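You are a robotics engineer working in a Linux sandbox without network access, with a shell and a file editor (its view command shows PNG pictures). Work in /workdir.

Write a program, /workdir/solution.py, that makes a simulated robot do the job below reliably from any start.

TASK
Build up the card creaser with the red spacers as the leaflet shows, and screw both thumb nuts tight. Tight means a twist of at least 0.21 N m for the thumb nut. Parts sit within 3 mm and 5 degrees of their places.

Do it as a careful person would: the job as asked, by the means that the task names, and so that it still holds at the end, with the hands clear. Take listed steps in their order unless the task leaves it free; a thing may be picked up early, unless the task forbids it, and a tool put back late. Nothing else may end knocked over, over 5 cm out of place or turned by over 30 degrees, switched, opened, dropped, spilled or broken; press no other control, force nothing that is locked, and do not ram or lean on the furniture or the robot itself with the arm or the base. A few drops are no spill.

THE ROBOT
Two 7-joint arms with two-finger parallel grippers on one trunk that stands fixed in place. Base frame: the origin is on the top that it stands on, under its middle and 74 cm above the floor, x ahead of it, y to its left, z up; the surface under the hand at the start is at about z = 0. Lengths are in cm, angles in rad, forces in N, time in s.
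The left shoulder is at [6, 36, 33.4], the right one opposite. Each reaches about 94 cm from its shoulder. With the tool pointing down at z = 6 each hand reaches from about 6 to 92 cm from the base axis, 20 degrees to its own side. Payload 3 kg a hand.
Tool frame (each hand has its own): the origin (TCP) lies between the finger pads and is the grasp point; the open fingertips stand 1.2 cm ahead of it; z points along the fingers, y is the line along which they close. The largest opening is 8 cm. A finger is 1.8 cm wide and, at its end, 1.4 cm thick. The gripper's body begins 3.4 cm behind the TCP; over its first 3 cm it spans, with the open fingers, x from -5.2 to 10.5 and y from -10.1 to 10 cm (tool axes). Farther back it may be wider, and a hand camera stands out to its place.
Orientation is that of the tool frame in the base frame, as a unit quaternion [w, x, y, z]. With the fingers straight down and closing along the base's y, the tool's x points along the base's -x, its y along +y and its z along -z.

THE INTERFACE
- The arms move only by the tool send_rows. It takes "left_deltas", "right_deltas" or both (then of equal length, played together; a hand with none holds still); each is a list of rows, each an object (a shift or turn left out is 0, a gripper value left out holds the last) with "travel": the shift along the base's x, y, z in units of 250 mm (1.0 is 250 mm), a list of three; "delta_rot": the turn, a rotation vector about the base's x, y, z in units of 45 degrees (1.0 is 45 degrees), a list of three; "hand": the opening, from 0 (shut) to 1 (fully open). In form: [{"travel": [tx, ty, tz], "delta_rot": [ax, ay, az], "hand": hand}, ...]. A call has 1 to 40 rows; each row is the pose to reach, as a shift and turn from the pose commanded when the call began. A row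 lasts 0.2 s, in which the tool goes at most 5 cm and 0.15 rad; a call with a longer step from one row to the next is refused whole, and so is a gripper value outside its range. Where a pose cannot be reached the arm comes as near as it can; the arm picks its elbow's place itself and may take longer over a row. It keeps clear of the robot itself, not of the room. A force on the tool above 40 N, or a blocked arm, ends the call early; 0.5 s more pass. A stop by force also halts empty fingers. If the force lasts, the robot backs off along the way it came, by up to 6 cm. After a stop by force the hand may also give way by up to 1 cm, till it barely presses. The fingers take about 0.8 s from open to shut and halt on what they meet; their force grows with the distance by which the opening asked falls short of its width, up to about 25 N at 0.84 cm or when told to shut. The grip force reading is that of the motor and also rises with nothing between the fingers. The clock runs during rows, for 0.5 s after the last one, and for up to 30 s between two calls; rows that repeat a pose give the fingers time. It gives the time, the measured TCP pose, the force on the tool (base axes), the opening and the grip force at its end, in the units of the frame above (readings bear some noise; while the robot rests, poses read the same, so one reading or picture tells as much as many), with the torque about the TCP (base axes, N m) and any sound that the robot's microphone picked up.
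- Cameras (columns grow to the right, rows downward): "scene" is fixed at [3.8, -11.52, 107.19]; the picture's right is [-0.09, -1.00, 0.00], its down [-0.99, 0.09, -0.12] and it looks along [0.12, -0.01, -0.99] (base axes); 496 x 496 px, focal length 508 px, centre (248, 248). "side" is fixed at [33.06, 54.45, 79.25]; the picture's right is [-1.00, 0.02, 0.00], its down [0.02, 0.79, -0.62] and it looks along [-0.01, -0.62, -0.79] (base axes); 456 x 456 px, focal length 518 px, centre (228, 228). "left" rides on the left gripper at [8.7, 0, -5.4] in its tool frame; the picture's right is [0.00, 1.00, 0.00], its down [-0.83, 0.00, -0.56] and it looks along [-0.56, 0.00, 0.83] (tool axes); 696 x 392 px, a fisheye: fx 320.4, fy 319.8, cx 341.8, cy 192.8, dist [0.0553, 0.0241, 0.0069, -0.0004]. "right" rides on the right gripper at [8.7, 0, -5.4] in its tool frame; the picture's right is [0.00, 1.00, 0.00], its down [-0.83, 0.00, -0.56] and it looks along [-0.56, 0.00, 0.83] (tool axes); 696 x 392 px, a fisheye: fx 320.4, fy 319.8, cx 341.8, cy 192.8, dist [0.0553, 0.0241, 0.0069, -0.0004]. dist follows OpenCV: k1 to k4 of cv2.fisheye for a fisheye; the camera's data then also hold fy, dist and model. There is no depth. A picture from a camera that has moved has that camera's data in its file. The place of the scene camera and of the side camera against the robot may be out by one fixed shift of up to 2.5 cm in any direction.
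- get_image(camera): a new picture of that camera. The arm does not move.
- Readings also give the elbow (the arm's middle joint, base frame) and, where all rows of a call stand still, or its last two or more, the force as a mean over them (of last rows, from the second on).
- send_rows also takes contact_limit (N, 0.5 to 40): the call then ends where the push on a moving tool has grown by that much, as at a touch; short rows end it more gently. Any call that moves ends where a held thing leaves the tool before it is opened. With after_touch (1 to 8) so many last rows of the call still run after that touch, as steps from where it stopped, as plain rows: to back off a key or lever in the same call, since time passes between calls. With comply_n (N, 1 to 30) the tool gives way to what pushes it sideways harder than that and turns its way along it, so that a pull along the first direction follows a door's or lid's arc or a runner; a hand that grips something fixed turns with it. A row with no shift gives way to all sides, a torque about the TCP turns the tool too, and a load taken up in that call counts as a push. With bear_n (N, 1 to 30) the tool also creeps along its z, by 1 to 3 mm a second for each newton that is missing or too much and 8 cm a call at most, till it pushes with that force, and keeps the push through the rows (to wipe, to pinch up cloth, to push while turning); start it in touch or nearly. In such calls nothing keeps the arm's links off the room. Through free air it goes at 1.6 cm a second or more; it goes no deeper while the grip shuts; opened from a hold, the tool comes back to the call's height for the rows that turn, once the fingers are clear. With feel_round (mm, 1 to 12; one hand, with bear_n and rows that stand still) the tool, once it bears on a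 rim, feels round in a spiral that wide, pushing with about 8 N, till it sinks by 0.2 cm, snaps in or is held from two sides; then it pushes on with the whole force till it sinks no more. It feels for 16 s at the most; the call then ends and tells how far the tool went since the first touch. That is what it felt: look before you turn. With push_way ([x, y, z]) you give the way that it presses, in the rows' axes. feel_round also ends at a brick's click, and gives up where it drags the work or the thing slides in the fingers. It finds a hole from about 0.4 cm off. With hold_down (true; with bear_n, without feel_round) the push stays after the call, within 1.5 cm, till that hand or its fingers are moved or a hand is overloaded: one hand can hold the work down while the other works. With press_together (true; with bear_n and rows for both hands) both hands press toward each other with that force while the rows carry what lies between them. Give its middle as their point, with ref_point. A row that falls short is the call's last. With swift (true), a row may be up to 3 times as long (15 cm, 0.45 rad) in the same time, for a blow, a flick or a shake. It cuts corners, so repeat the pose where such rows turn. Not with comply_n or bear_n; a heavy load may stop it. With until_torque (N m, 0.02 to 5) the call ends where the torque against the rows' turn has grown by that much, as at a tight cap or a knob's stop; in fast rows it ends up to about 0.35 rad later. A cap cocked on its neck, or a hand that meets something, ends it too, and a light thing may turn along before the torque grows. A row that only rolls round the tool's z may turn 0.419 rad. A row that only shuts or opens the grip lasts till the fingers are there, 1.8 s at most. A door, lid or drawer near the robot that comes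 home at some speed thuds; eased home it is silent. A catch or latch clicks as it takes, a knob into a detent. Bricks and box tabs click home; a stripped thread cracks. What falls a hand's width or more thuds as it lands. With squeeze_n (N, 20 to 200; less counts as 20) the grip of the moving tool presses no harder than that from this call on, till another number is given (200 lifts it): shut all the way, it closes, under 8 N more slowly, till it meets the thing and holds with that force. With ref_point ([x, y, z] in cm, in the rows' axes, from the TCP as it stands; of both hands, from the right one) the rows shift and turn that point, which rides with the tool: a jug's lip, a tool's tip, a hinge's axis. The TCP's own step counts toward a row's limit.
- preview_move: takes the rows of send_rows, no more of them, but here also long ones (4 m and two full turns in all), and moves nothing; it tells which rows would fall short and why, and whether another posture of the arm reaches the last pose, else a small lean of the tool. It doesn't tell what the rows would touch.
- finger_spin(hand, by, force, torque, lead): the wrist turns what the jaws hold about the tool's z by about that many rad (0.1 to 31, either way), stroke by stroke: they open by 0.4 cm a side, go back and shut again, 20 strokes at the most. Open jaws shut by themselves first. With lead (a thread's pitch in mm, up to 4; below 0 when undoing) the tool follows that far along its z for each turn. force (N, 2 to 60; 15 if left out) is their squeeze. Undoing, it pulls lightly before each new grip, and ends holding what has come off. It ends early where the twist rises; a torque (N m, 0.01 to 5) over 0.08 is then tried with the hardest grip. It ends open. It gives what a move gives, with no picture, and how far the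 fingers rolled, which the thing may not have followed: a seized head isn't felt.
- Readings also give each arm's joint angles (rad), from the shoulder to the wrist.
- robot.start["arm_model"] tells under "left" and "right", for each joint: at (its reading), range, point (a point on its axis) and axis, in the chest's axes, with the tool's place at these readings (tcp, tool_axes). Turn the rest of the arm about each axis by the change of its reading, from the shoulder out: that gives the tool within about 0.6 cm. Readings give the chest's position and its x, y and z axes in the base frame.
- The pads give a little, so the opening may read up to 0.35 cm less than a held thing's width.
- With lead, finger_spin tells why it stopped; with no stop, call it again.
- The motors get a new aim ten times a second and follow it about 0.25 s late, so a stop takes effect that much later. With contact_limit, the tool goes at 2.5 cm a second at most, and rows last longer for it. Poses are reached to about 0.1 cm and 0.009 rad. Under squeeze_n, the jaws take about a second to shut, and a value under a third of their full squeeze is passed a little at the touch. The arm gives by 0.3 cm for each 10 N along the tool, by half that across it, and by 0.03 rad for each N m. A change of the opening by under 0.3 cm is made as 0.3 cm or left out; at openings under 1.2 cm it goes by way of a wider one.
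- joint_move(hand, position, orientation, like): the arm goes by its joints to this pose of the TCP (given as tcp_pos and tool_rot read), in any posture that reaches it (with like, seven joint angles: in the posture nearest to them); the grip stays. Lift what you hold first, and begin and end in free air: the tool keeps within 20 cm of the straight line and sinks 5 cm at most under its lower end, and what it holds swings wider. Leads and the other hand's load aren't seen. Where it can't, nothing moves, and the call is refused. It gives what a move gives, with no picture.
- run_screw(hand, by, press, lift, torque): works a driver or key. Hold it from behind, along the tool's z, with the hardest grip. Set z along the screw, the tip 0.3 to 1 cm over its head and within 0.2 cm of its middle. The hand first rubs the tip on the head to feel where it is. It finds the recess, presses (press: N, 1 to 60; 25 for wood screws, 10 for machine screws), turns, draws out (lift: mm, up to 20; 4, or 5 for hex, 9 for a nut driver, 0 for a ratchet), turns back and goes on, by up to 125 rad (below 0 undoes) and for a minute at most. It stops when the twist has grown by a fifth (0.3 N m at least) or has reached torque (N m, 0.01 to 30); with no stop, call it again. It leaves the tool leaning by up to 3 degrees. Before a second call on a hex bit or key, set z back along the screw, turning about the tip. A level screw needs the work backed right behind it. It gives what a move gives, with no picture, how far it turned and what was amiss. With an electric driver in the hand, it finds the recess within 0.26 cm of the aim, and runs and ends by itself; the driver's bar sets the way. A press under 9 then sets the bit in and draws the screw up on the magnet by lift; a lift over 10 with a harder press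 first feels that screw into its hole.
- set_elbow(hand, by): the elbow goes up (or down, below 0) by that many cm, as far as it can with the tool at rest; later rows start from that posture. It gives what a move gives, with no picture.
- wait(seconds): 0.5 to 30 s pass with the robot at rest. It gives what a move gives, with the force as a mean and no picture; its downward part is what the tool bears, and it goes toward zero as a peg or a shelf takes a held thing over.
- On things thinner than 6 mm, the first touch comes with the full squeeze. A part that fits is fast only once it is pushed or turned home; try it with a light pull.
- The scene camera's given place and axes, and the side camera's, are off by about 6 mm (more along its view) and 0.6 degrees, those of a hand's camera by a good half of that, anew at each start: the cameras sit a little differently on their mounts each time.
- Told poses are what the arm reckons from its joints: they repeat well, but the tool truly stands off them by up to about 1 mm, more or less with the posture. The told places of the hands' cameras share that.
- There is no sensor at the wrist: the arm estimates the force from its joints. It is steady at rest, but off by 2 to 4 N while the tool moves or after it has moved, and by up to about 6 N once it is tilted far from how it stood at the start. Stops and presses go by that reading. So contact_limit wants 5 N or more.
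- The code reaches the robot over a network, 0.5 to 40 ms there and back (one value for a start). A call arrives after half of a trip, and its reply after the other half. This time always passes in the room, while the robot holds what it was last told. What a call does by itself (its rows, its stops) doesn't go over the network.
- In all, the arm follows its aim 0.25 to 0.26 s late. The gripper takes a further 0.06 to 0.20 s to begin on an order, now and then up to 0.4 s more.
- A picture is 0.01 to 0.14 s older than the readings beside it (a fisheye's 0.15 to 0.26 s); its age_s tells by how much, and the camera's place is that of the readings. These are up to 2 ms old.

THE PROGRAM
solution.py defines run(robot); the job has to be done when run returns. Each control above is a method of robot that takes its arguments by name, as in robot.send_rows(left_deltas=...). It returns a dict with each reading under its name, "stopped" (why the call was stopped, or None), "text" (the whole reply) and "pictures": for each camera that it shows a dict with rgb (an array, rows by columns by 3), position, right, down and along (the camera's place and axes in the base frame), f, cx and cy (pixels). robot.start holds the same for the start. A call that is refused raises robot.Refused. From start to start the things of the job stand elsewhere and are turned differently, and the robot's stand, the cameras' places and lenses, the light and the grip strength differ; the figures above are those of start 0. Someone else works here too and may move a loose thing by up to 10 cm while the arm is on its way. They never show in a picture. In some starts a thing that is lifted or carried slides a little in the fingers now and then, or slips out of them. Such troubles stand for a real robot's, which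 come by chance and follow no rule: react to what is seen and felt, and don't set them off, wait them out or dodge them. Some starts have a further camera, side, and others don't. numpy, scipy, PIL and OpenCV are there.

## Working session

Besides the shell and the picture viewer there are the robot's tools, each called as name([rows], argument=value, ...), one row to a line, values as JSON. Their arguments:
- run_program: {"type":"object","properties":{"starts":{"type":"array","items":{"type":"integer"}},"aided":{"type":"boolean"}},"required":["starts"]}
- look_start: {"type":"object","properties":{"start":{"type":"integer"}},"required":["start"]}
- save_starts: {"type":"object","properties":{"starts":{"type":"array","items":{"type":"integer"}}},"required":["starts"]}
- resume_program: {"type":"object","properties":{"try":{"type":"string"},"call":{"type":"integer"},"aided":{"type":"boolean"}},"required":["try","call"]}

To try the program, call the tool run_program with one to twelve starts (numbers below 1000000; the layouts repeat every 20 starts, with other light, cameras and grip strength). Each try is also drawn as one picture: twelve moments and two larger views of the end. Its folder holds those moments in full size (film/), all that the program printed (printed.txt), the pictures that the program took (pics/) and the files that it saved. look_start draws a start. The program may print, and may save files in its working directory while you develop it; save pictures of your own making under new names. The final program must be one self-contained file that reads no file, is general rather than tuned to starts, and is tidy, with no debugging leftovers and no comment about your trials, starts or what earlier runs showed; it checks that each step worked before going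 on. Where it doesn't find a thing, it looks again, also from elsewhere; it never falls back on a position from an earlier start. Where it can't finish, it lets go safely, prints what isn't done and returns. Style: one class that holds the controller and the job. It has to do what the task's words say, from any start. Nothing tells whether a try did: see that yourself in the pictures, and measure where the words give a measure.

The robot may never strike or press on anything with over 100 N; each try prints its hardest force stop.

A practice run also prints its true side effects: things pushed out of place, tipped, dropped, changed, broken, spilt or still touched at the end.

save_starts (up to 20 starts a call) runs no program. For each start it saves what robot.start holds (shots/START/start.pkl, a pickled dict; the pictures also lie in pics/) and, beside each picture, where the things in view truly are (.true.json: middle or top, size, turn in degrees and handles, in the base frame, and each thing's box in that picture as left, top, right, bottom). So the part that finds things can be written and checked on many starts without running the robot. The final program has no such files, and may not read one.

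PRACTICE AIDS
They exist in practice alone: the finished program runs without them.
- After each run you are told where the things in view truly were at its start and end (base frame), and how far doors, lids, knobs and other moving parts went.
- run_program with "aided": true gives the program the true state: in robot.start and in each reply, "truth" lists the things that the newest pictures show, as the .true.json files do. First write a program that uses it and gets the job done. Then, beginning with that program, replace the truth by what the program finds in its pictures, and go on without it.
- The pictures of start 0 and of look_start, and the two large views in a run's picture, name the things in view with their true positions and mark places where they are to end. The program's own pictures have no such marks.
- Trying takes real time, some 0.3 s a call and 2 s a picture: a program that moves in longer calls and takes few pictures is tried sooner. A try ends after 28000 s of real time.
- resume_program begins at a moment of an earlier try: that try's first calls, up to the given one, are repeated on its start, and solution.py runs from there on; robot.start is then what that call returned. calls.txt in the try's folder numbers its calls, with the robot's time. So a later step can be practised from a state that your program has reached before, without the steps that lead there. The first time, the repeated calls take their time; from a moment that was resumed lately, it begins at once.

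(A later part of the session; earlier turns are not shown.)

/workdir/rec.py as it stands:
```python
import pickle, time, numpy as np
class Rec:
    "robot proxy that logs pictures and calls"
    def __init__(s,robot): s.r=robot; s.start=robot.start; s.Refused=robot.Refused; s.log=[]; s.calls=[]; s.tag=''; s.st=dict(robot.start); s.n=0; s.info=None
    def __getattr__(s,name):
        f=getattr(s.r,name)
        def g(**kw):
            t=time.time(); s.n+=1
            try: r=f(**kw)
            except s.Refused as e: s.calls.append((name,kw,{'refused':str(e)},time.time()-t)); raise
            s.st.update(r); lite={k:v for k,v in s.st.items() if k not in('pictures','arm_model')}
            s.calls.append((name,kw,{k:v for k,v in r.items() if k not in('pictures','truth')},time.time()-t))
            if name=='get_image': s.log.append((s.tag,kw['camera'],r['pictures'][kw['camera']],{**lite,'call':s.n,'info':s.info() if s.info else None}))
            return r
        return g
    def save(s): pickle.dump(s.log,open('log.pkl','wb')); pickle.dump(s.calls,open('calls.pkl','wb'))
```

```bash
cd /workdir; cat src/20_vision.py src/25_find.py
```

```text
    # ---------------------------------------------------------------- seeing

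    def look(self, hand):
        """A picture from a hand's camera, taken at rest."""
        self.call("wait", seconds=0.5)
        return self.view_of(hand, self.call("get_image", camera=hand)["pictures"][hand])

    @staticmethod
    def view_of(hand, picture):
        """A picture scaled so that the grey table comes out as 1 in every channel, with its camera."""
        image = picture["rgb"].astype(np.float32)
        pixels = image[::4, ::4].reshape(-1, 3)
        grey = pixels[(np.ptp(pixels, axis=1) < 0.22 * pixels.max(1)) & (pixels.max(1) > 0.5 * np.median(pixels))]
        axes = Rotation.from_matrix(np.transpose([picture["right"], picture["down"], picture["along"]])).as_matrix()
        return Record(hand=hand, lens=picture, image=image / np.median(grey if len(grey) else pixels + 1, 0),
                      origin=np.array(picture["position"], float), axes=axes)

    def eye(self, view):
        """Where the camera truly was, given the measured error of its mount."""
        mount = self.mounts[view.hand]
        return view.origin + view.axes @ mount[:3], view.axes @ self.turn(mount[3:], 1.0)

    def project(self, view, points):
        origin, axes = self.eye(view)
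        local, lens = (points - origin) @ axes, view.lens
        off_axis = np.hypot(local[..., 0], local[..., 1]) + 1e-9
        angle = np.minimum(np.arctan2(off_axis, local[..., 2]), 1.5)
        scale = angle * np.polyval([*lens["dist"][::-1], 1], angle * angle) / off_axis
        return local[..., :2] * scale[..., None] * [lens["f"], lens["fy"]] + [lens["cx"], lens["cy"]]

    @staticmethod
    def sample(image, pixels):
        return cv2.remap(image, pixels.astype(np.float32), None, cv2.INTER_LINEAR, borderMode=cv2.BORDER_REPLICATE)

    @staticmethod
    def inside(view, pixels, margin=3):
        return np.all((pixels > margin) & (pixels < np.array(view.image.shape[1::-1]) - 1 - margin), axis=-1)

    @staticmethod
    def likeness(image, colour):
        """How well each pixel has a colour, from 0 to 1. Steel is grey, so it goes by brightness."""
        red, green, blue = np.moveaxis(image, -1, 0)
        light = (red + green + blue) / 3 + 0.1
        tint = (np.maximum(np.maximum(red, green), blue) - np.minimum(np.minimum(red, green), blue)) / light
        if colour == "steel":
            return np.clip(np.log(light) + 0.7, 0, 1.2)
        if colour == "grey":
            return np.clip(2.5 - 7 * tint, 0, 1)
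        if colour == "black":
            return np.clip(3.5 - 5 * light, 0, 1) * np.clip(2.5 - 7 * tint, 0, 1)
        excess, full = {"yellow": (np.minimum(red - blue, 1.6 * (green - blue)), 0.7), "red": (red - 1.6 * green, 0.5),
                        "blue": (blue - red, 0.7), "green": (np.minimum(green - red, 2 * (green - blue)), 0.3)}[colour]
        return np.clip(1.5 * excess / light / full - 0.3, 0, 1)

    @staticmethod
    def ring_edges(centre, radius, faces=((0, 1), (0, 1)), count=36):
        """A level circle: points, tangents, and the normals of the two faces that meet there (outward, upward)."""
        angles = np.arange(count) * 2 * np.pi / count
        outward = np.c_[np.cos(angles), np.sin(angles), np.zeros(count)]
        return np.hstack([centre + radius * outward, np.cross(UP, outward)] + [out * outward + up * UP for out, up in faces])

    @staticmethod
    def box_edges(half_x, half_y, height):
        """The long edges of a box's top and foot, in the same form."""
        edges = []
        for outward, along in [((1, 0, 0), (0, 1, 0)), ((0, 1, 0), (1, 0, 0))]:
            for side in (1, -1):
                size = np.array([half_x, half_y, 0])
                for share in np.linspace(-0.88, 0.88, int(1.5 * size @ along) + 6):
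                    point = size * (side * np.array(outward) + share * np.array(along))
                    edges += [[*point + level * height / 2 * UP, *along, *level * UP, *side * np.array(outward)]
                              for level in (1, -1)]
        return np.array(edges)

    def outline(self, kind):
        """The edges of a part or of the base about its middle, and how much each counts where it is no silhouette."""
        if kind == "base":
            rim = self.box_edges(*PLATE)
            marks = [([DOT.x, y, PLATE[2] / 2], DOT.radius) for y in (SHAFT_Y, -SHAFT_Y)]
            marks += [([0, y, SCREW.z - PLATE[2] / 2], SCREW.radius) for y in (SCREW.y, -SCREW.y)]
            groups = [(rim[rim[:, 2] > 0], 0)] + [(self.ring_edges(*mark, count=14), 1) for mark in marks]
        elif kind == "bridge":
            shape = KINDS[kind]
            groups = [(self.box_edges(shape.reach, shape.radius, shape.height), CREASE)]
            groups += [(self.ring_edges([x, 0, shape.height / 2], BRIDGE_HOLE, count=14), 1) for x in (SHAFT_Y, -SHAFT_Y)]
        else:
            half = np.array(PROFILES[kind])
            corners = np.vstack([half, half[::-1] * [1, -1]])
            normals = (np.roll(corners, -1, 0) - corners)[:, ::-1] * [-1, 1]
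            groups = [(self.ring_edges(z * UP, radius, (normals[k - 1], normals[k]), 48 if radius > 1 else 24), CREASE)
                      for k, (radius, z) in enumerate(corners)]
            for z in np.linspace(-0.75, 0.75, int(5 * half[-1, 1])) * half[-1, 1]:
                wall = self.ring_edges(z * UP, half[-1, 0], ((1, 0), (1, 0)), 72)
                outward, sideways = wall[:, 6:9], wall[:, 3:6] * np.tan(np.pi / 72)
                groups.append((np.c_[wall[:, :3], np.tile(UP, (72, 1)), outward + sideways, outward - sideways], 0))
        edges = np.vstack([np.c_[edges, np.full(len(edges), counts)] for edges, counts in groups])
        return Record(kind=kind, edges=edges)

    def visible_edges(self, outline, eye):
        """The points of an outline that the body itself does not hide from an eye, and how much each counts."""
        edges = outline.edges
        facing = [np.sum((eye - edges[:, :3]) * edges[:, k:k + 3], 1) > 0 for k in (6, 9)]
        counts = np.where(facing[0] ^ facing[1], 1, (facing[0] & facing[1]) * edges[:, 12])
        edges, counts = edges[counts > 0], counts[counts > 0]
        if outline.kind in PROFILES:
            rays = eye - edges[:, :3]
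            rays = edges[:, None, :3] + np.geomspace(0.08, 5, 14)[:, None] * (rays / np.linalg.norm(rays, axis=1)[:, None])[:, None]
            radius, z = np.hypot(rays[..., 0], rays[..., 1]), np.abs(rays[..., 2])
            radii, levels = np.transpose(PROFILES[outline.kind])
            inner = np.interp(z, levels[:2], radii[:2])
            outer = np.interp(z, levels[:1:-1], radii[:1:-1])
            free = ~np.any((z < levels[1] - 0.01) & (radius > inner + 0.01) & (radius < outer - 0.01), 1)
            edges, counts = edges[free], counts[free]
        return edges, counts

    def match_edges(self, view, outline, centre, axes, reach):
        """Seeks the picture's edge across each visible point of an outline, within some pixels."""
        edges, counts = self.visible_edges(outline, (self.eye(view)[0] - centre) @ axes)
        pixels = self.project(view, edges[:, :3] @ axes.T + centre)
        along = self.project(view, (edges[:, :3] + 0.01 * edges[:, 3:6]) @ axes.T + centre) - pixels
        along /= np.linalg.norm(along, axis=1, keepdims=True) + 1e-12
        across = along[:, ::-1] * [-1, 1]
        offsets = np.arange(-round(2 * reach) - 4, round(2 * reach) + 5) / 2
        lines = pixels[:, None] + across[:, None] * offsets[:, None]
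        profile = sum(self.sample(view.image, lines + along[:, None] * k) for k in (-1, 0, 1)) / 3
        contrast = np.linalg.norm(profile[:, 4:] - profile[:, :-4], axis=2)
        before, middle, after = contrast[:, :-4], contrast[:, 2:-2], contrast[:, 4:]
        worth = np.where((middle >= before) & (middle >= after), middle, 0) / (1 + (offsets[4:-4] / reach) ** 2)
        best = np.arange(len(pixels)), worth.argmax(1)
        bend = np.minimum(before[best] - 2 * middle[best] + after[best], -1e-6)
        shift = offsets[4:-4][best[1]] + np.clip(0.5 * (before[best] - after[best]) / bend, -0.5, 0.5)
        framed = self.inside(view, pixels, reach + 2)
        found = framed & (worth[best] > EDGE_CONTRAST)
        return Record(points=edges[found, :3], pixels=(pixels + across * shift[:, None])[found], across=across[found],
                      weight=(counts * np.minimum(1, middle[best] / (3 * EDGE_CONTRAST)))[found],
                      agreement=counts ** 2 @ (found & (np.abs(shift) < 1)) / (counts ** 2 @ np.maximum(framed, 0.5)))

    def fit(self, views, part, freedom, reaches=(5, 3, 2), frame=np.eye(3), calibrate=False):
        """Moves a part until its outline lies on the pictures' edges, and gives the agreement in each picture.

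        freedom tells how far it may shift along and turn about the axes of a frame. With calibrate the
        cameras' mounts are fitted along with it.
        """
        outline = self.outline(part.kind)
        spread = np.r_[freedom, calibrate * np.tile([0.4] * 3 + [0.007] * 3, 2)]
        free = spread > 0

        def placed(unknowns):
            values = np.zeros(len(spread))
            values[free] = unknowns * spread[free]
            if calibrate:
                self.mounts = dict(zip(SIDE, values[6:].reshape(2, 6)))
            return part.centre + frame @ values[:3], self.turn(frame @ values[3:6], 1.0) @ part.axes

        def misfit(unknowns, matches):
            centre, axes = placed(unknowns)
            return np.concatenate([0.3 * unknowns] + [
                match.weight * np.sum((self.project(view, match.points @ axes.T + centre) - match.pixels) * match.across, 1)
                for view, match in zip(views, matches)])

        unknowns = np.zeros(free.sum())
        for reach in reaches:
            matches = [self.match_edges(view, outline, *placed(unknowns), reach) for view in views]
            unknowns = least_squares(misfit, unknowns, args=(matches,), loss="cauchy", f_scale=reach / 5, max_nfev=8).x
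        centre, axes = placed(unknowns)
        agreement = [self.match_edges(view, outline, centre, axes, 2).agreement for view in views]
        return Record(kind=part.kind, centre=centre, axes=axes, agreement=np.array(agreement))

    def colour_share(self, view, part):
        """How well a part has its colour in a picture, on its upper face or else at its middle."""
        shape = KINDS[part.kind]
        face = self.ring_edges(np.sign(part.axes[2, 2]) * shape.height / 2 * UP, 0.75 * shape.radius, count=16)[:, :3]
        points = part.centre + np.array([face, face * [0.4, 0.4, 0]]) @ part.axes.T
        colours = self.sample(view.image, self.project(view, points))
        return self.likeness(colours, "grey" if shape.colour == "steel" else shape.colour).mean(1).max()

    @staticmethod
    def upright(part):
        return abs(part.axes[2, 2]) > 0.995

    @classmethod
    def levelled(cls, axes):
        """Axes that nearly stand on an end, set plumb."""
        return cls.turn(np.cross(axes[:, 2], UP * np.sign(axes[2, 2])), 1.0) @ axes

    @classmethod
    def bearing(cls, part):
        """The heading of the bridge's length, or that in which a round part leans."""
        if part.kind == "bridge":
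            return cls.heading(part.axes[:, 0])
        return 0.0 if cls.upright(part) else cls.heading(part.axes[:, 2])

    def floor(self, points):
        """The height of what lies under points: the table or the base's plate."""
        if self.base is None:
            return np.zeros(points.shape[:-1])
        local = (points[..., :2] - self.base.centre[:2]) @ self.base.axes[:2, :2]
        return PLATE[2] * np.all(np.abs(local) < PLATE[:2], axis=-1)

    def plan_view(self, view, colour, height):
        """A picture's likeness to a colour as seen from above at a height, and which cells the picture covers."""
        pixels = self.project(view, np.dstack([GRID, self.floor(GRID) + height]))
        image = self.likeness(view.image, colour)
        if colour == "green" and self.base is not None:
            corners = np.array([[x, y, z] for x in (1, -1) for y in (1, -1) for z in (0.5, -0.5)])
            for size in (PLATE + 0.1, [1.4, SCREW.y + 1.3, PLATE[2]]):
                hull = cv2.convexHull(np.int32(self.project(view, corners * size @ self.base.axes.T + self.base.centre)))
                cv2.fillConvexPoly(image, hull, 0)
        return self.sample(image, pixels), self.inside(view, pixels)

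    @staticmethod
    def stencil(half_length, half_width, yaw, bore=None):
        """Weights that answer to a rectangle, or to a ring with a bore, against what lies round it."""
        span = np.arange(-int(np.hypot(half_length, half_width) / CELL) - 4, 0.5) * CELL
        x, y = np.meshgrid(*[np.r_[span, -span[-2::-1]]] * 2, indexing="ij")
        if bore is None:
            beyond = np.maximum(abs(x * np.cos(yaw) + y * np.sin(yaw)) - half_length,
                                abs(y * np.cos(yaw) - x * np.sin(yaw)) - half_width)
        else:
            beyond = np.hypot(x, y) - half_length
        body, hole = beyond < -0.1, np.hypot(x, y) < (bore or 0) - 0.1
        body &= np.hypot(x, y) >= (bore or 0)
        border = (beyond > 0.1) & (beyond < 0.6)
        share = 0.35 if hole.any() else 0
        return body / body.sum() - (1 - share) * border / border.sum() - share * hole / max(1, hole.sum())

    def peaks(self, views, colour, height, stencils, threshold):
        """Where a stencil answers best in two pictures at once: the place and the stencil's number, best first."""
        plans = [self.plan_view(view, colour, height) for view in views]
        scores = np.array([np.sort([cv2.filter2D(plan, -1, stencil) * covered for plan, covered in plans], 0)[-2:].mean(0)
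                           for stencil in stencils])
        best = scores.max(0)
        rows, columns = np.nonzero((best > threshold) & (best == cv2.dilate(best, np.ones((11, 11)))))
        order = np.argsort(-best[rows, columns])
        return [(GRID[cell], scores[:, cell[0], cell[1]].argmax()) for cell in zip(rows[order], columns[order])]

    def find_leaflet(self, views):
        """The middle and the heading of the leaflet's foot: a long straight step from table to paper."""
        plans = [self.plan_view(view, "steel", 0) for view in views]
        step = np.r_[-np.ones(4), 0, np.ones(4)][:, None] / 4
        rises = [np.clip(cv2.filter2D(plan, -1, step), -0.1, 0.15) * covered for plan, covered in plans]
        rise = (np.sum(rises, 0) / np.maximum(2, np.sum([covered for _, covered in plans], 0))).astype(np.float32)
        span = np.arange(-LEAFLET.half_width, LEAFLET.half_width, CELL)
        best = Record(score=0.03, foot=None)
        for yaw in np.radians(np.arange(-30, 30.1, 1)):
            line = np.zeros((len(span) + 1, len(span) + 1), np.float32)
            cells = np.rint(np.outer([-np.sin(yaw), np.cos(yaw)], span) / CELL).astype(int) + len(span) // 2
            np.add.at(line, tuple(cells), 1 / len(span))
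            scores = cv2.filter2D(rise, -1, line, borderType=cv2.BORDER_CONSTANT)
            scores[GRID[..., 0] < self.base.centre[0] + 2 * PLATE[0]] = 0
            if scores.max() > best.score:
                foot = GRID[np.unravel_index(scores.argmax(), scores.shape)]
                best = Record(score=scores.max(), foot=np.r_[foot, 0], axes=self.turn(UP, yaw))
        return None if best.foot is None else best

    def on_open_table(self, point):
        """Whether a loose part could lie here: not in the leaflet, the robot or a shaft."""
        trunk = self.trunk_balls()
        if np.min(np.linalg.norm(trunk[:, :3] - point, axis=1) - trunk[:, 3]) < 0:
            return False
        if min(np.linalg.norm((point - self.shaft(side))[:2]) for side in (0, 1)) < 2:
            return False
        depth, along, _ = (point - self.leaflet.foot) @ self.leaflet.axes
        return depth < -0.8 or abs(along) > LEAFLET.half_width

    def candidates(self, views, kind, lying=False, propped=False):
        """Parts of a kind that the pictures suggest, each with how well its outline and colour bear it out."""
        shape = KINDS[kind]
        yaws = np.arange(12) * np.pi / 12
        if lying:
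            middle, level, freedom = shape.radius, 1.5 * shape.radius, [0.3, 0.3, 0, 0, 0, 0.2]
            stencils = [self.stencil(shape.height / 2 + 0.15, shape.radius, yaw) for yaw in yaws]
        elif kind == "bridge":
            middle, level, freedom = shape.height / 2, shape.height, [0.3, 0.3, 0, 0, 0, 0.2]
            stencils = [self.stencil(shape.reach, shape.radius, yaw) for yaw in yaws]
        else:
            middle, level, freedom = shape.height / 2, shape.height, [0.3, 0.3, 0, 0, 0, 0]
            stencils = [self.stencil(shape.rim, shape.rim, 0, shape.bore)]
        threshold = (0.12 if shape.colour == "steel" else 0.3) * (0.6 if propped else 1)
        found = []
        for place, number in self.peaks(views, shape.colour, level + 0.6 * propped, stencils, threshold):
            centre = np.r_[place, self.floor(place) + middle]
            if len(found) < 14 and self.on_open_table(centre):
                axes = self.turn(UP, yaws[number]) @ self.turn([0, 1, 0], lying * np.pi / 2)
                guess = Record(kind=kind, centre=centre, axes=axes)
                seeing = [view for view in views if self.inside(view, self.project(view, centre), 8)]
                fits = [self.fit(seeing, start, ANY_POSE if propped else freedom, (2.5 * shape.radius, 3, 2))
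                        for start in (self.propped_poses(guess) if propped else [guess])]
                for part in fits:
                    merits = sorted([0] * 4 + [self.merit(view, part) for view in seeing])
                    part.merit = np.mean(merits[-2:])
                    part.rank = np.mean(merits[-4:] + merits[-2:]) - PROPPED_DOUBT * propped
                found.append(max(fits, key=lambda part: part.rank))
                if self.upright(found[-1]):
                    found[-1].axes = self.levelled(found[-1].axes)
        return found

    def propped_poses(self, part):
        """How a part might rest that lies on top of another thing, or leans on it from any side."""
        poses = [Record(kind=part.kind, centre=part.centre + 1.5 * UP, axes=part.axes)]
        for angle in np.arange(6) * np.pi / 3:
            leant = Record(kind=part.kind, centre=part.centre * [1, 1, 0],
                           axes=self.turn([np.cos(angle), np.sin(angle), 0], 1.2 / KINDS[part.kind].reach) @ part.axes)
            leant.centre[2] = 0.45 - self.part_balls(leant)[:, 2].min()
            poses.append(leant)
        return poses

    def shaft(self, side):
        """The foot of the shaft at the yellow dot (0) or at the black dot (1)."""
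        return self.base.centre + self.base.axes @ [0, SHAFT_Y * (1 - 2 * side), PLATE[2] / 2]


    def merit(self, view, part):
        """How well a picture bears a part out, by its outline and its colour."""
        agreement = self.match_edges(view, self.outline(part.kind), part.centre, part.axes, 2).agreement
        return agreement * min(1, self.colour_share(view, part) / 0.6)

    def seek(self, view, part, freedom, shifts, frame=np.eye(3)):
        """The best fit of a part in one picture, from several first guesses."""
        guesses = [Record(kind=part.kind, centre=part.centre + frame @ shift, axes=part.axes) for shift in shifts]
        fits = [self.fit([view], guess, freedom, (7, 4, 2), frame) for guess in guesses]
        best = max(fits, key=lambda fit: fit.agreement[0])
        best.merit = self.merit(view, best)
        return best
```

```bash
cd /workdir; cat src/30_plan.py src/35_survey.py
```

```text
    # ---------------------------------------------------------------- planning

    @staticmethod
    def part_balls(part):
        """Small balls that line a part's skin."""
        shape = KINDS[part.kind]
        if part.kind == "bridge":
            rim = [(x, y) for x in np.linspace(-1, 1, 12) * (shape.reach - 0.4) for y in (-1.1, 0, 1.1)]
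        else:
            angles = np.linspace(0, 2 * np.pi, int(8 * shape.radius), endpoint=False)
            rim = (shape.radius - 0.4) * np.c_[np.cos(angles), np.sin(angles)]
        levels = np.linspace(1, -1, int(shape.height / 1.1) + 1) * (shape.height / 2 - 0.4)
        points = np.array([(x, y, z) for x, y in rim for z in levels]) @ part.axes.T + part.centre
        return np.c_[points, np.full(len(points), 0.5)]

    def room_balls(self, without=None, finished=False):
        """Balls that cover the leaflet, the loose parts and the creaser, as it is or as it will be when finished."""
        if self.leaflet is None:
            return np.zeros((0, 4))
        sheet = [(LEAFLET.lean * z + 0.5, y, z) for z in np.linspace(0.5, LEAFLET.height, 12)
                 for y in np.linspace(-1, 1, 19) * LEAFLET.half_width]
        plate = [(x, y, 0.3) for x in np.linspace(-1, 1, 10) * (PLATE[0] - 0.4)
                 for y in np.linspace(-1, 1, 15) * (PLATE[1] - 0.4)]
        plate += [(x, side * y, -0.4) for side in (1, -1) for x in (-0.8, 0, 0.8) for y in (8.0, 8.7, 9.4)]
        shafts = [self.shaft(side) + z * UP for side in (0, 1) for z in np.arange(SHAFT_TIP - PLATE[2] - 0.7, 0, -0.8)]
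        groups = [(sheet @ self.leaflet.axes.T + self.leaflet.foot, 1.3),
                  (plate @ self.base.axes.T + self.base.centre, 0.5), (np.array(shafts), 0.8)]
        parts = [part for part in self.parts if part is not without]
        parts += [seat for seat in self.seats if seat.filled or finished]
        return np.vstack([np.c_[points, np.full(len(points), radius)] for points, radius in groups]
                         + [self.part_balls(part) for part in parts])

    def load_boxes(self, hand):
        """What a hand holds, as a box in its tool frame."""
        if self.held is None or self.held.hand != hand:
            return []
        balls = self.part_balls(self.held)
        return [np.c_[balls[:, :3].min(0) - 0.5, balls[:, :3].max(0) + 0.5].ravel()]

    def lay_out_seats(self):
        """Lists the places of all parts on the shafts, in the leaflet's order."""
        height = 0.0
        for kinds in STEPS:
            for side, kind in enumerate(kinds):
                sides = (side,) if len(kinds) == 2 else (0, 1)
                foot = np.mean([self.shaft(k) for k in sides], 0) + height * UP
                self.seats.append(Record(kind=kind, sides=sides, centre=foot + KINDS[kind].height / 2 * UP,
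                                         axes=self.base.axes @ self.turn(UP, np.pi / 2), filled=False))
            height += KINDS[kinds[0]].height

    def fitting_axes(self, hand):
        """The tool over a shaft: its jaws close across the row of shafts, its camera is on the arm's own side."""
        yaw = self.heading(self.base.axes[:, 0])
        return self.tool_axes((yaw + np.pi / 2) % np.pi - np.pi / 2 - SIDE[hand] * np.pi / 2)

    def serves(self, hand, side):
        """Whether a hand can work on a shaft with room to spare."""
        places = self.shaft(side) * [1, 1, 0] + np.outer([SHAFT_TIP - 3, SHAFT_TIP + 6.5], UP)
        joints, reached = self.inverse(hand, places, np.array([self.fitting_axes(hand)] * 2))
        low, high = np.transpose(self.arms[hand]["range"])
        return reached.all() and np.minimum(joints - low, high - joints).min() > 0.1

    def fitters(self, sides=(0, 1)):
        """The hands that serve all of the given shafts."""
        return [hand for hand in SIDE if all((hand, side) in self.aims for side in sides)]

    @classmethod
    def least_height(cls, tilt):
        """How low the TCP may go with fingertips and gripper clear of the table."""
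        return max(PAD.ahead * np.cos(tilt) + PAD.half_width * abs(np.sin(tilt)) + 0.15,
                   0.5 - (CORNERS @ cls.tool_axes(0, tilt)[2]).min())

    @staticmethod
    def level_tilt(axes):
        """The tool's tilt at which a part stands on an end, given the part's axes in the tool frame."""
        return np.arctan(-axes[0, 2] / axes[2, 2])

    @staticmethod
    def width(kind, axes):
        """A part's width between the jaws, given its axes in the tool frame."""
        return KINDS[kind].height if abs(axes[1, 2]) > 0.7 else 2 * KINDS[kind].radius

    @staticmethod
    def stance(kind, up):
        """How a part rests whose axis has this upward share."""
        return LYING if abs(up) < 0.995 else UPSIDE_DOWN if kind == "nut" and up < 0 else STANDING

    @classmethod
    def best_rest(cls, kind, axes):
        """The best stance that the tool can give a part with these axes in the tool frame, and its tilt for that."""
        if abs(axes[1, 2]) > 0.7:
            return LYING, 0.0
        quarters = np.arange(-4, 5) * np.pi / 2
        tilts = np.arctan2(axes[0, 2], -axes[2, 2]) + quarters
        return min((cls.stance(kind, np.cos(quarter)), tilt) for quarter, tilt in zip(quarters, tilts)
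                   if RELEASE_TILTS[0] - SAFE_LEAN < tilt < RELEASE_TILTS[-1] + SAFE_LEAN)

    def fallen_choices(self, part, tilts):
        """Ways to take a part that lies or leans, across its axis or from end to end."""
        shape = KINDS[part.kind]
        choices = []
        for quarter, tilt in product(range(0, 4, 2 if shape.height < shape.radius else 1), tilts):
            yaw = self.bearing(part) + quarter * np.pi / 2
            axes = self.tool_axes(yaw, tilt).T @ part.axes
            if part.kind == "bridge":
                holds = [part.centre + shift * part.axes[:, 0] for shift in (0, -1.5, 1.5, -3, 3)]
            elif quarter % 2:
                holds = [part.centre] if abs(axes[1, 2]) > 0.95 else []
            else:
                holds = [part.centre - np.sign(axes[2, 2]) * max(0, shape.height / 2 - 1.1) * part.axes[:, 2]]
            choices += [(hold + lift * UP, yaw, tilt) for hold in holds for lift in (0.1, 0.35, 0.6, 0.85)
                        if hold[2] + lift > self.least_height(tilt)]
        return choices

    def grip_choices(self, part, tilts, fine):
        """Ways to take a part, as low as the table allows: for each the TCP, the tool's yaw and its tilt."""
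        if not self.upright(part):
            return self.fallen_choices(part, tilts)
        shape = KINDS[part.kind]
        yaws = np.linspace(0, 2 * np.pi, 48 if fine else 24, endpoint=False)
        shifts = [0, 0.45, -0.45, 0.7] if fine else [0]
        if part.kind == "bridge":
            yaws = self.bearing(part) + np.array([0, np.pi])
            shifts = [0, -1.5, 1.5, -3, 3] if len(tilts) > 1 else [0]
        foot = part.centre - shape.height / 2 * UP
        choices = []
        for tilt, shift, lift in product(tilts, shifts, [0, 0.25, 0.5] if fine else [0]):
            sine, cosine = np.sin(tilt), np.cos(tilt)
            height = lift + max(self.least_height(tilt), shape.grip)
            off = 0 if part.kind == "bridge" else shift
            depth = min((PAD.ahead - off * sine) / cosine,
                        (PAD.half_width + np.sign(tilt) * off * cosine) / max(abs(sine), 1e-6))
            if shape.height - (height - depth) > (WHEEL_BITE if part.kind == "wheel" else LEAST_BITE):
                choices += [(foot + [shift * np.cos(yaw), shift * np.sin(yaw), height], yaw, tilt) for yaw in yaws]
        return choices

    def workable(self, hand, choices, opening, balls, swing=0.0, least=(0, 0)):
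        """Those of the choices that a hand reaches without touching anything, the best first."""
        places, yaws, tilts = map(np.array, zip(*choices))
        axes = self.tool_axes(yaws, tilts)
        backs = places - APPROACH * axes[:, :, 2]
        guards, for_arm = self.obstacles(hand, balls[:0], self.parked[self.other(hand)])
        things = np.vstack([balls, self.trunk_balls()])
        near = [group[np.linalg.norm(group[:, :3] - places.mean(0), axis=1) - group[:, 3] < 24]
                for group in (things, guards)]
        keep, gaps = np.arange(len(places)), np.full((len(places), 2), np.inf)
        for share, k in product((0, 0.25, 0.6, 1), (1, 0)):
            stops = places[keep] + share * (backs - places)[keep]
            gaps[keep, k] = np.minimum(gaps[keep, k], self.hand_gap(stops, axes[keep], opening, near[k]))
            keep = np.flatnonzero((gaps > least).all(1))
            if not len(keep):
                return []
        low, reached_low = self.inverse(hand, places[keep], axes[keep], swing)
        high, reached_high = self.inverse(hand, backs[keep], axes[keep], start=low)
        for_arm = np.vstack([for_arm, balls[balls[:, 2] + balls[:, 3] > 3]])
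        arm_gaps = np.minimum(self.arm_gap(hand, low, for_arm), self.arm_gap(hand, high, for_arm))
        spare = np.minimum(gaps[keep].min(1), arm_gaps)
        slack = np.abs(np.array([low, high])[..., None] - self.arms[hand]["range"]).min((0, 2, 3))
        off_middle = np.linalg.norm(places[keep, :2] - np.median(places[:, :2], 0), axis=1)
        scores = (np.minimum(spare, 1.5) + 4 * np.minimum(spare, 0) + 3 * np.minimum(slack, 0.3)
                  - 0.8 * np.abs(tilts[keep]) - 0.08 * np.abs(high[:, 6] + 0.6) - 0.1 * off_middle
                  - 0.5 * (places[keep, 2] - places[:, 2].min()))
        ways = [Record(hand=hand, place=places[k], axes=axes[k], yaw=yaws[k], tilt=tilts[k], opening=opening,
                       joints=high[n], gap=spare[n], guard=gaps[k, 1], score=scores[n])
                for n, k in enumerate(keep) if arm_gaps[n] > least[0] and reached_low[n] and reached_high[n]]
        return sorted(ways, key=lambda way: -way.score)

    def grips(self, part, hands, search=FROM_ABOVE, finished=False, bettering=True):
        """Workable grips on a part, the best first: those that end in a better stance, or else the others."""
        balls = self.room_balls(without=part, finished=finished)
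        stance, shape = self.stance(part.kind, part.axes[2, 2]), KINDS[part.kind]
        if not bettering and shape.height < shape.radius:
            return []
        by_width = {}
        for choice in self.grip_choices(part, search.tilts, search.fine):
            axes = self.tool_axes(*choice[1:]).T @ part.axes
            if bettering == (stance == STANDING or self.best_rest(part.kind, axes)[0] < stance):
                by_width.setdefault(self.width(part.kind, axes), []).append(choice)
        grips = [grip for hand, swing, (width, choices) in product(hands, search.swings, by_width.items())
                 for grip in self.workable(hand, choices, width + JAW_PLAY, balls, swing, search.least)]
        return sorted((grip for grip in grips if not self.like_turned_down(grip)), key=lambda grip: -grip.score)

    def like_turned_down(self, grip):
        """Whether this grip failed before, or two others by the same arm in the same lean."""
        alike = [bad for bad in self.turned_down if grip.hand == bad.hand and np.linalg.norm(grip.place - bad.place) < 1.5
                 and abs(grip.tilt - bad.tilt) < 0.1 and abs(grip.joints[2] - bad.joints[2]) < 0.2]
        return len(alike) > 1 or any(np.abs(grip.axes - bad.axes).max() < 0.4 for bad in alike)

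    def ready(self, part, finished=False):
        """Whether a part stands where a hand that serves both shafts can take it from straight above."""
        return self.stance(part.kind, part.axes[2, 2]) == STANDING and bool(
            self.grips(part, self.fitters(), finished=finished))

    def granted(self, grip):
        """Whether the robot, which guards its own body, lets a hand get to a grip in some posture."""
        if grip.guard > 1:
            return True
        self.make_way_for(grip.hand)
        text = self.preview(grip.hand, self.rows(grip.hand, grip.place, grip.axes, step=400, roll=4))
        return "every row is in reach" in text or "another posture" in text

    def awkward_grip(self, part, finished=False):
        """The best grip by either hand, sought ever more widely until one leaves ample room."""
        best = None
        for search, bettering in [*((search, bettering) for bettering in (True, False) for search in WIDER_SEARCHES),
                                  (LAST_SEARCH, True), (LAST_SEARCH, False)]:
            if best is None or (best.gap < AMPLE_GAP and search is not LAST_SEARCH):
                grips = self.grips(part, SIDE, search, finished, bettering)[:40]
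                better = [grip for grip in grips if best is None or grip.score > best.score]
                best = next(filter(self.granted, better), best)
        return best

    def release(self):
        """How to let go of the held part so that it settles most gently in the best stance that it can be given."""
        held, shape = self.held, KINDS[self.held.kind]
        stance, rest = self.best_rest(held.kind, held.axes)
        balls = self.part_balls(held)[:, :3]
        ways = []
        for tilt in RELEASE_TILTS[np.abs(RELEASE_TILTS - rest) < SAFE_LEAN]:
            axes = self.tool_axes(0, tilt)
            height = max(0.4 - (balls @ axes[2]).min(), self.least_height(tilt))
            ways.append((height + axes[2] @ held.centre + abs(tilt - rest), tilt, height, axes @ held.centre))
        _, tilt, height, offset = min(ways, key=lambda way: way[0])
        axes = self.tool_axes(0, rest) @ held.axes
        if stance != LYING:
            axes = self.levelled(axes)
        return Record(tilt=tilt, height=height, offset=offset * [1, 1, 0], axes=axes,
                      middle=shape.radius if stance == LYING else shape.height / 2)

    def open_spot(self):
        """A way to put the held part on a free spot where it is easy to take, and the part as it will rest there."""
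        held, release = self.held, self.release()
        balls = self.room_balls()
        solid = np.vstack([balls, self.trunk_balls()])
        solid = solid[solid[:, 2] - solid[:, 3] < 12]
        spots = self.base.centre[:2] + np.mgrid[-10:24:2, -44:45:2].reshape(2, -1).T
        room = (np.linalg.norm(spots[:, None] - solid[:, :2], axis=2) - solid[:, 3]).min(1) - KINDS[held.kind].reach
        stretch = {hand: np.abs(np.linalg.norm(spots - self.parked[hand][1, :2], axis=1) - 52) for hand in SIDE}
        stretch = np.maximum(np.min([stretch[hand] for hand in self.fitters()], 0), stretch[held.hand])
        worth = (np.minimum(room, 4.5) - 0.3 * np.maximum(stretch - 14, 0)
                 - 0.02 * np.linalg.norm(spots - self.pose(held.hand)[0][:2], axis=1))
        makeshifts = []
        for spot in [spots[k] for k in np.argsort(-worth) if room[k] > 2][:80:2]:
            choices = [(np.r_[spot, release.height] - self.turn(UP, yaw) @ release.offset, yaw, release.tilt)
                       for yaw in np.arange(12) * np.pi / 6]
            ways = self.workable(held.hand, choices, held.width + JAW_PLAY, balls)
            for way in [way for way in ways if not self.like_turned_down(way)][:4]:
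                moved = Record(kind=held.kind, centre=np.r_[spot, release.middle],
                               axes=self.turn(UP, way.yaw) @ release.axes)
                if way.gap > AMPLE_GAP and self.handy(moved):
                    return way, moved
                makeshifts.append((way, moved))
        if not makeshifts:
            self.turned_down = []
            raise Setback(f"there is no free spot for the {held.kind}")
        return max(makeshifts, key=lambda makeshift: makeshift[0].gap)

    def handy(self, part):
        """Whether a part is ready to be fitted or, if it does not stand as it should, is easy to turn."""
        if self.stance(part.kind, part.axes[2, 2]) == STANDING:
            return self.ready(part, finished=True)
        return any(grip.gap > AMPLE_GAP for grip in self.grips(part, SIDE, WIDER_SEARCHES[0]))

    # ---------------------------------------------------------------- taking stock

    def look_round(self, posts):
        """Pictures from those of the posts that each hand can get to."""
        views = []
        for hand in sorted(SIDE, key=lambda hand: SIDE[hand] * self.pose(hand)[0][1]):
            self.make_way_for(hand)
            for post in posts:
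                try:
                    self.take_post(hand, post)
                except Setback:
                    continue
                views.append(self.look(hand))
        return views

    def find_base(self, views):
        """The creaser's base, turned so that the yellow dot is on its +y side. The cameras' mounts are fitted with it."""
        yaws = np.arange(20) * np.pi / 20
        for place, number in self.peaks(views, "green", PLATE[2], [self.stencil(*PLATE[:2], yaw) for yaw in yaws], 0.3)[:2]:
            for yaw in (yaws[number], yaws[number] - np.pi):
                guess = Record(kind="base", centre=np.r_[place, PLATE[2] / 2], axes=self.turn(UP, yaw))
                base = self.fit(views, guess, [1, 1, 0, 0, 0, 0.1], (8, 5, 3, 2), calibrate=True)
                dot = base.centre + base.axes @ [DOT.x, SHAFT_Y, PLATE[2] / 2]
                yellow = [self.likeness(self.sample(view.image, self.project(view, dot[None, None])), "yellow").item()
                          for view in views]
                if sorted(yellow)[-2] > 0.5 and np.sort(base.agreement)[-2] > 0.5:
                    return base
        return None

    def take_aim(self, views):
        """Looks at the base from close by, to fit the mounts and to learn where each hand has each shaft."""
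        views, sights = list(views), {}
        for hand in sorted(SIDE, key=lambda hand: SIDE[hand] * self.pose(hand)[0][1]):
            self.make_way_for(hand)
            axes = self.fitting_axes(hand)
            stops = [(side, self.shaft(side) * [1, 1, 0] + (SHAFT_TIP + above) * UP, axes)
                     for side in (0, 1) if self.serves(hand, side) for above in (12, 3.8)]
            for turned in self.turn(UP, np.radians([-90, 0, 90])) @ axes:
                places = self.base.centre * [1, 1, 0] + (SHAFT_TIP + 5.5) * UP + VIEW_SHIFTS @ turned[:, :2].T
                reached = self.inverse(hand, places, np.array([turned] * len(places)))[1]
                stops += [(None, place, turned) for place in places[reached][:1]]
            for side, place, axes in stops:
                try:
                    self.travel(hand, place, axes)
                except Setback:
                    continue
                views.append(self.look(hand))
                if side is not None and place[2] < SHAFT_TIP + 4:
                    sights[hand, side] = views[-1]
        self.base = self.fit(views, self.base, [1, 1, 0, 0, 0, 0.1], (10, 6, 4, 2, 2), calibrate=True)
        fits = {key: self.fit([view], self.base, [0.1, 0.1, 0.1, 0, 0, 0], (3, 2)) for key, view in sights.items()}
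        self.aims = {key: fit.centre - self.base.centre for key, fit in fits.items() if fit.agreement[0] > 0.3}
        if not self.fitters():
            raise Setback("no hand has a good view of both shafts")
        self.lay_out_seats()

    def wanted(self, kind):
        """How many loose parts of a kind there should be."""
        if kind == "short spacer":
            return 2
        return sum(seat.kind == kind and not seat.filled for seat in self.seats)

    def count(self, kind):
        return sum(part.kind == kind for part in self.parts)

    def missing(self):
        return {kind for kind in KINDS if kind != "short spacer" and self.count(kind) < self.wanted(kind)}

    def overlap(self, part, other):
        """Whether two parts would have to take up the same room."""
        balls = self.part_balls(part)[:, :3]
        for local in ((np.vstack([balls, part.centre]) - other.centre) @ other.axes):
            shape = KINDS[other.kind]
            aside = np.hypot(max(0, abs(local[0]) - shape.reach + shape.radius), local[1])
            if aside < shape.radius - 0.2 and abs(local[2]) < shape.height / 2 - 0.1:
                return True
        return np.linalg.norm(part.centre - other.centre) < 0.9

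    def take_in(self, candidates):
        """Keeps the best candidates that are wanted and do not overlap; one that proved a phantom before counts less."""
        for part in candidates:
            part.rank -= 0.1 * sum(np.linalg.norm(part.centre - place) < 0.6 for place in self.phantoms)
        self.parts = []
        for part in sorted(candidates, key=lambda part: -part.rank):
            known = self.parts + [seat for seat in self.seats if seat.filled]
            if (part.merit > LEAST_MERIT and self.count(part.kind) < self.wanted(part.kind)
                    and not any(self.overlap(part, other) for other in known)):
                self.parts.append(part)

    def survey(self):
        """Finds the base, the leaflet and all loose parts, looking from further posts if any is missing."""
        views, fallen = [], {self.last_kind}
        for posts in (LOOKOUTS, MORE_LOOKOUTS):
            views += self.look_round(posts)
            if not self.seats:
                self.base = self.find_base(views)
                self.leaflet = self.base and self.find_leaflet(views)
                if self.leaflet is None:
                    continue
                self.take_aim(views)
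                self.leaflet = self.find_leaflet(views) or self.leaflet
            self.take_in([part for kind, lying, propped in product(KINDS, (False, True), (False, True))
                          if self.wanted(kind) and (kind in fallen or not (lying or propped))
                          and not (lying and kind == "bridge")
                          for part in self.candidates(views, kind, lying, propped)])
            if not self.missing() and self.setbacks < 2:
                return
            fallen |= self.missing()
        if not self.seats:
            raise Setback("the base or the leaflet is not to be seen")
```

```bash
cd /workdir; cat dev.py off.py t23.py exp5.py short.sh; ls runs | tail -30
```

```text
import sys,time,pickle,inspect,traceback,builtins
sys.path.insert(0,'/workdir')
import core
from core import *
from rec import Rec
np.set_printoptions(precision=2,suppress=True,linewidth=200)
TRACE=['survey','take_aim','pick','set_down','bring_out','thread_on','inspect_hold','tighten','height_on_shaft','caught','lower','settle','recover','clear_round_base']
class Dev(CreaserBuilder):
    def __init__(s,robot):
        s.rec=Rec(robot); s.lines=[]; super().__init__(s.rec); s.lines=[]; s.t0=time.time(); s.fits=[]
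        s.rec.info=lambda:dict(mounts=dict(s.mounts),base=s.base,held=s.held and Record(**vars(s.held)),aims=dict(s.aims),seat=sum(x.filled for x in s.seats),snap=pickle.dumps({k:v for k,v in vars(s).items() if k in('mounts','parts','base','leaflet','seats','aims','held','turned_down','in_doubt','commanded','phantoms','last_kind','setbacks')}))
    def say(s,*a): s.lines.append(f"[{s.rec.n} t{s.state['t']:.0f} r{time.time()-s.t0:.0f}] "+' '.join(str(x) for x in a))
    def look(s,hand):
        s.rec.tag=inspect.stack()[1].function; v=super().look(hand); v.n=len(s.rec.log)-1; return v
    def call(s,control,**k):
        r=super().call(control,**k)
        if r.get('stopped') or control=='finger_spin':
            h=k.get('hand') or [x for x in SIDE if x+'_deltas' in k][0]
            s.say('   ',control,'STOP',str(r.get('stopped'))[:70],s.pose(h)[0],r.get(h+'_force'),r.get('fingers rolled',[l for l in r['text'].split('\n') if 'rolled' in l] or ''),'open',s.opening(h))
        snd=[l for l in r.get('text','').split('\n') if l.startswith(('sound','heard'))]
        if snd: s.say('    SOUND',snd)
        return r
    def fit(s,views,part,freedom,reaches=(5,3,2),frame=np.eye(3),calibrate=False):
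        f=super().fit(views,part,freedom,reaches,frame,calibrate); who=inspect.stack()[1].function
        if who in('take','inspect_hold'):
            s.say('    fit',who,[v.n for v in views],f.centre,'d',(f.centre-part.centre)@frame*10,'rot',np.degrees(Rotation.from_matrix(frame.T@f.axes@part.axes.T@frame).as_rotvec()).round(1),f.agreement)
        return f
    def seek(s,view,part,freedom,shifts,frame=np.eye(3)):
        f=super().seek(view,part,freedom,shifts,frame); who=inspect.stack()[1].function
        s.say('    seek',who,view.n,f.centre,'d',(f.centre-part.centre)@frame*10,'rot',np.degrees(Rotation.from_matrix(frame.T@f.axes@part.axes.T@frame).as_rotvec()).round(1),f.agreement,round(f.merit,2)); return f
    def survey(s):
        super().survey(); s.say('SURVEY',s.base.centre,{k[0][0]+str(k[1]):(v*10).round(1).tolist() for k,v in s.aims.items()},'missing',s.missing(),' '.join(f"{p.kind[:3]}{'' if s.upright(p) else '~'}{p.centre[0]:.1f},{p.centre[1]:.1f}/{p.merit:.2f}" for p in s.parts))
    def take(s,part,g):
        s.say('PICK',part.kind,part.centre,g.hand,np.degrees([g.yaw,g.tilt]).round(),'gap %.1f guard %.1f'%(g.gap,g.guard),'up',part.axes[2,2].round(2)); super().take(part,g); s.say('  held',s.held.centre,'open',s.opening(g.hand))
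    def inspect_seat(s,hand,seat):
        p=super().inspect_seat(hand,seat); s.say('  SEAT',seat.kind,p and (((p.centre-seat.centre)*10).round(1).tolist(),p.agreement.round(2).tolist(),round(float(p.merit),2))); return p
    def set_down(s): super().set_down(); s.say("  SETDOWN",s.parts[-1].centre,"up",s.parts[-1].axes[2,2].round(2))
    def thread_on(s,seat):
        super().thread_on(seat); s.say('  ON',seat.kind,seat.sides,s.pose(s.held.hand)[0],'err',(s.pose(s.held.hand)[0]-s.seated_pose(seat)[0])*10)
def main(robot,cls=Dev,job=None):
    b=cls(robot)
    def pr(*a): b.say('>>>',*a); builtins.print(f'[{b.rec.n}]',*a)
    core.print=pr
    try: job(b) if job else b.build()
    except Exception: tb=traceback.format_exc(); b.say(tb); builtins.print(tb[-900:])
    open('trace.txt','w').write('\n'.join(b.lines)+'\n'); b.rec.save(); builtins.print('real %.0f s'%(time.time()-b.t0))
def resumed(robot,layout):
    import pickle
    s=pickle.load(open(f'/workdir/shots/{layout%20}/start.pkl','rb'))
    for k in('arm_model','chest position'): robot.start.setdefault(k,s[k])
    return robot
import pickle,glob,numpy as np,cv2,time
from core import *
from PIL import Image
np.set_printoptions(precision=2,suppress=True,linewidth=170)
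NAME={'steel collar':'collar','creasing wheel':'wheel','rubber roller':'roller','long spacer':'spacer','short spacer':'short spacer','shaft bridge':'bridge','thumb nut':'nut'}
class Fake:
    def __init__(s,i): s.start=pickle.load(open(f'/workdir/shots/{i%20}/start.pkl','rb'))
def load(run):
    i=int(run.split('start')[-1]); b=CreaserBuilder(Fake(i)); L=pickle.load(open(f'{run}/log.pkl','rb')); V=[]
    for n,c,p,s in L:
        if c in SIDE: v=b.view_of(c,p); v.tag=n; v.st=s; V.append(v)
    return b,V
def truths(V):
    T=[]
    for v in V:
        for t in v.st.get('truth',[]):
            if not any(u['name']==t['name'] and np.allclose(u['centre'],t['centre'],atol=.5) for u in T): T.append(t)
    return T
def draw(b,v,parts,box=None,k=3):
    im=cv2.resize(v.lens['rgb'],None,fx=k,fy=k,interpolation=cv2.INTER_CUBIC)
    for p in parts:
        m=b.match_edges(v,b.outline(p.kind),p.centre,p.axes,2)
        for P,col,r in((b.project(v,m.points@p.axes.T+p.centre),(255,0,255),18),(m.pixels,(0,255,255),12)):
            for q in P: cv2.circle(im,tuple((((q+.5)*k-.5)*16).astype(int)),r,col,-1,cv2.LINE_AA,4)
    if box is not None:
        c=b.project(v,parts[0].centre).astype(int); x=int(np.clip(c[0]-box[0]//2,0,696-box[0])); y=int(np.clip(c[1]-box[1]//2,0,392-box[1])); im=im[y*k:(y+box[1])*k,x*k:(x+box[0])*k]
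    return im
def tile(ims,cols,out='v/a.png'):
    ims=list(ims)+[np.zeros_like(ims[0])]*(-len(ims)%cols)
    Image.fromarray(np.vstack([np.hstack(ims[i:i+cols]) for i in range(0,len(ims),cols)])).save(out)
SURV=sorted(glob.glob('runs/01[34]_start*'))
def load2(run):
    b,V=load(run); b.mounts=V[-1].st['info']['mounts']; b.base=V[-1].st['info']['base']; return b,V
def zoom(b,v,P,size=(200,150),k=4):
    c=b.project(v,np.array(P,float)).astype(int); x=int(np.clip(c[0]-size[0]//2,0,696-size[0])); y=int(np.clip(c[1]-size[1]//2,0,392-size[1]))
    return cv2.resize(v.lens['rgb'][y:y+size[1],x:x+size[0]],None,fx=k,fy=k,interpolation=cv2.INTER_CUBIC)
def surv(n):
    run,P,snap,T=pickle.load(open(f'/workdir/surv/{n}.pkl','rb')); b=CreaserBuilder(Fake(int(run.split('start')[-1]))); vars(b).update(snap); b.held=None
    for t in T: t['kind']=NAME[t['name']]; t['c']=np.array(t['centre'],float); t['tl']=min(t['tilt'],180-t['tilt'])
    return b,[b.view_of(c,p) for c,p in P],T
def tiltof(p): return np.degrees(np.arccos(min(1,abs(p.axes[2,2]))))
from off import *
def at(run,n):
    b,V=load(run); v=V[n]; vars(b).update(pickle.loads(v.st['info']['snap'])); return b,V
if __name__=='__main__':
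    b,V=at('runs/023_start47',158)
    ims=[zoom(b,V[155],[15.24,-25.4,.9],k=2),zoom(b,V[156],[15.24,-25.4,.9],k=2),zoom(b,V[157],[15.26,-20.55,5.93],k=2),zoom(b,V[158],[35.5,-11.5,.9],k=2)]
    ims+=[zoom(b,V[k],[23.5,-5.85,8],k=2) for k in(72,73)]
    b,V=at('runs/023_start46',64); ims+=[zoom(b,V[k],[29.6,12.9,.8],(400,300),k=1) for k in(63,64)]
    tile(ims,4)
from dev import *
import zlib
class Dropper(Dev):
    def __init__(s,robot):
        super().__init__(robot); s.dropped=set(); s.rng=np.random.default_rng(zlib.crc32(robot.start['pictures']['scene']['rgb'].tobytes()))
    def survey(s):
        super().survey(); s.say('  TRUE',[(t['name'][-6:],t['centre'],t.get('tilt')) for t in s.seen.values() if t.get('tilt')])
    def look(s,hand):
        v=super().look(hand); s.rec.tag=inspect.stack()[1].function; v.tag=s.rec.tag; s.rec.log[-1]=(v.tag,*s.rec.log[-1][1:])
        for t in s.state.get('truth',[]): s.seen[t['name'],tuple(np.round(t['centre']))]=t
        return v
    def take_stock(s): s.seen={}; super().take_stock()
    def thread_on(s,seat):
        k=[x is seat for x in s.seats].index(True); r=s.rng
        if k in s.dropped: return super().thread_on(seat)
        s.dropped.add(k); h=s.held.hand; S=KINDS[seat.kind]
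        for _ in range(40):
            others=[p for p in s.parts if p.kind!='short spacer' and np.linalg.norm(p.centre-s.base.centre)<28 and p.centre[0]>16]
            if r.random()<.35 and others:
                o=others[r.integers(len(others))]; a=r.uniform(0,7); P=o.centre[:2]+(KINDS[o.kind].radius+r.uniform(-1,.6)*S.radius)*np.array([np.cos(a),np.sin(a)]); how='on '+o.kind
            else:
                P=s.base.centre[:2]+np.array([PLATE[0]+r.uniform(-.3,.7)*S.radius,r.uniform(-7,7)] if r.random()<.5 else [r.uniform(-2,4.5),r.choice([-1,1])*(PLATE[1]+r.uniform(-.3,.7)*S.radius)]); how='edge'
            z=S.grip+r.uniform(2.5,6); ch=[(np.r_[P,z],y,0.) for y in np.arange(12)*np.pi/6]
            W=[w for w in s.workable(h,ch,2*S.radius+1,s.room_balls()) if w.gap>.4 and s.box_gap(w.place[None],w.axes[None],s.load_boxes(h),s.room_balls())[0]>.1]
            if W: break
        else: return super().thread_on(seat)
        w=W[0]; s.approach(w); s.move(h,w.place,step=1); s.say('DROP',seat.kind,how,w.place); e=s.loss(); s.back_off(h); raise e
    def tighten(s,hand,seat): raise KeyboardInterrupt
def job(b):
    try: b.build()
    except KeyboardInterrupt: b.say('END')
sed -e 's/(1 is at the shoulder)//; s/the arm would meet/meet/; s/no clear posture reaches the last pose from here/NOP/; s/another posture of the arm reaches the last pose/OTHER/; s/every  is in reach/OK/; s/ and [0-9.]* rad//; s/short by//; s/\(left\|right\) : [0-9, ]*(/(/'
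025_start48
026_start1
026_start16
026_start3
026_start5
026_start8
026_start9
027_start60
027_start62
027_start63
027_start64
027_start66
027_start67
027_start73
027_start74
028_start67
029_start60
030_start60
031_start1
031_start5
031_start8
031_start9
032_start60
032_start67
032_start70
032_start71
032_start75
032_start77
032_start78
032_start79
```

```bash
cd /workdir; grep -n -B4 -A3 "no longer" runs/032_start78/trace.txt | cut -c1-250; echo; grep -h "seek take" runs/03[0-2]*/trace.txt runs/02[3-9]*/trace.txt | awk '{print $NF}' | sort -n | head -30 | tr '\n' ' '; grep -h "seek take" runs/03[0-2]*/trace.txt runs/02[3-9]*/trace.txt | wc -l
```

```text
109-[375 t505 r601]   ON collar (0,) [ 23.5  -10.13  12.07] err [ 0.02 -0.6   0.46]
110-[383 t513 r612]   SEAT collar ([0.3, -0.6, -0.9], [0.57, 0.69], 0.63)
111-[385 t513 r617] PICK collar [  3.17 -18.94   0.6 ] left [45. 24.] gap 0.9 guard 0.9 up 1.0
112-[391 t527 r630]     seek take 85 [  3.07 -18.97   0.6 ] d [-1.08 -0.32  0.  ] rot [0. 0. 0.] [0.31] 0.31
113:[391 t527 r630] >>> Setback: the collar is no longer where it was.
114-[415 t563 r687] SURVEY [ 23.54 -12.99   0.7 ] {'l0': [0.1, 0.8, 1.1], 'l1': [0.1, 0.0, 0.4]} missing set() nut42.7,0.3/0.98 sho25.1,19.0/0.98 bri31.4,-5.4/0.94 sho25.1,-45.0/0.95 nut10.4,-12.4/0.98 col3.2,-18.9/0.91
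115-[417 t563 r710] PICK collar [  3.17 -18.94   0.6 ] left [45. 32.] gap 0.8 guard 1.2 up 1.0
116-[424 t593 r724]     seek take 92 [  3.08 -18.97   0.6 ] d [-0.91 -0.31  0.  ] rot [0. 0. 0.] [0.61] 0.61

0.0 0.0 0.16 0.17 0.17 0.18 0.19 0.19 0.2 0.2 0.21 0.22 0.22 0.23 0.23 0.23 0.24 0.24 0.24 0.25 0.26 0.26 0.26 0.27 0.28 0.28 0.29 0.29 0.3 0.3 560
```

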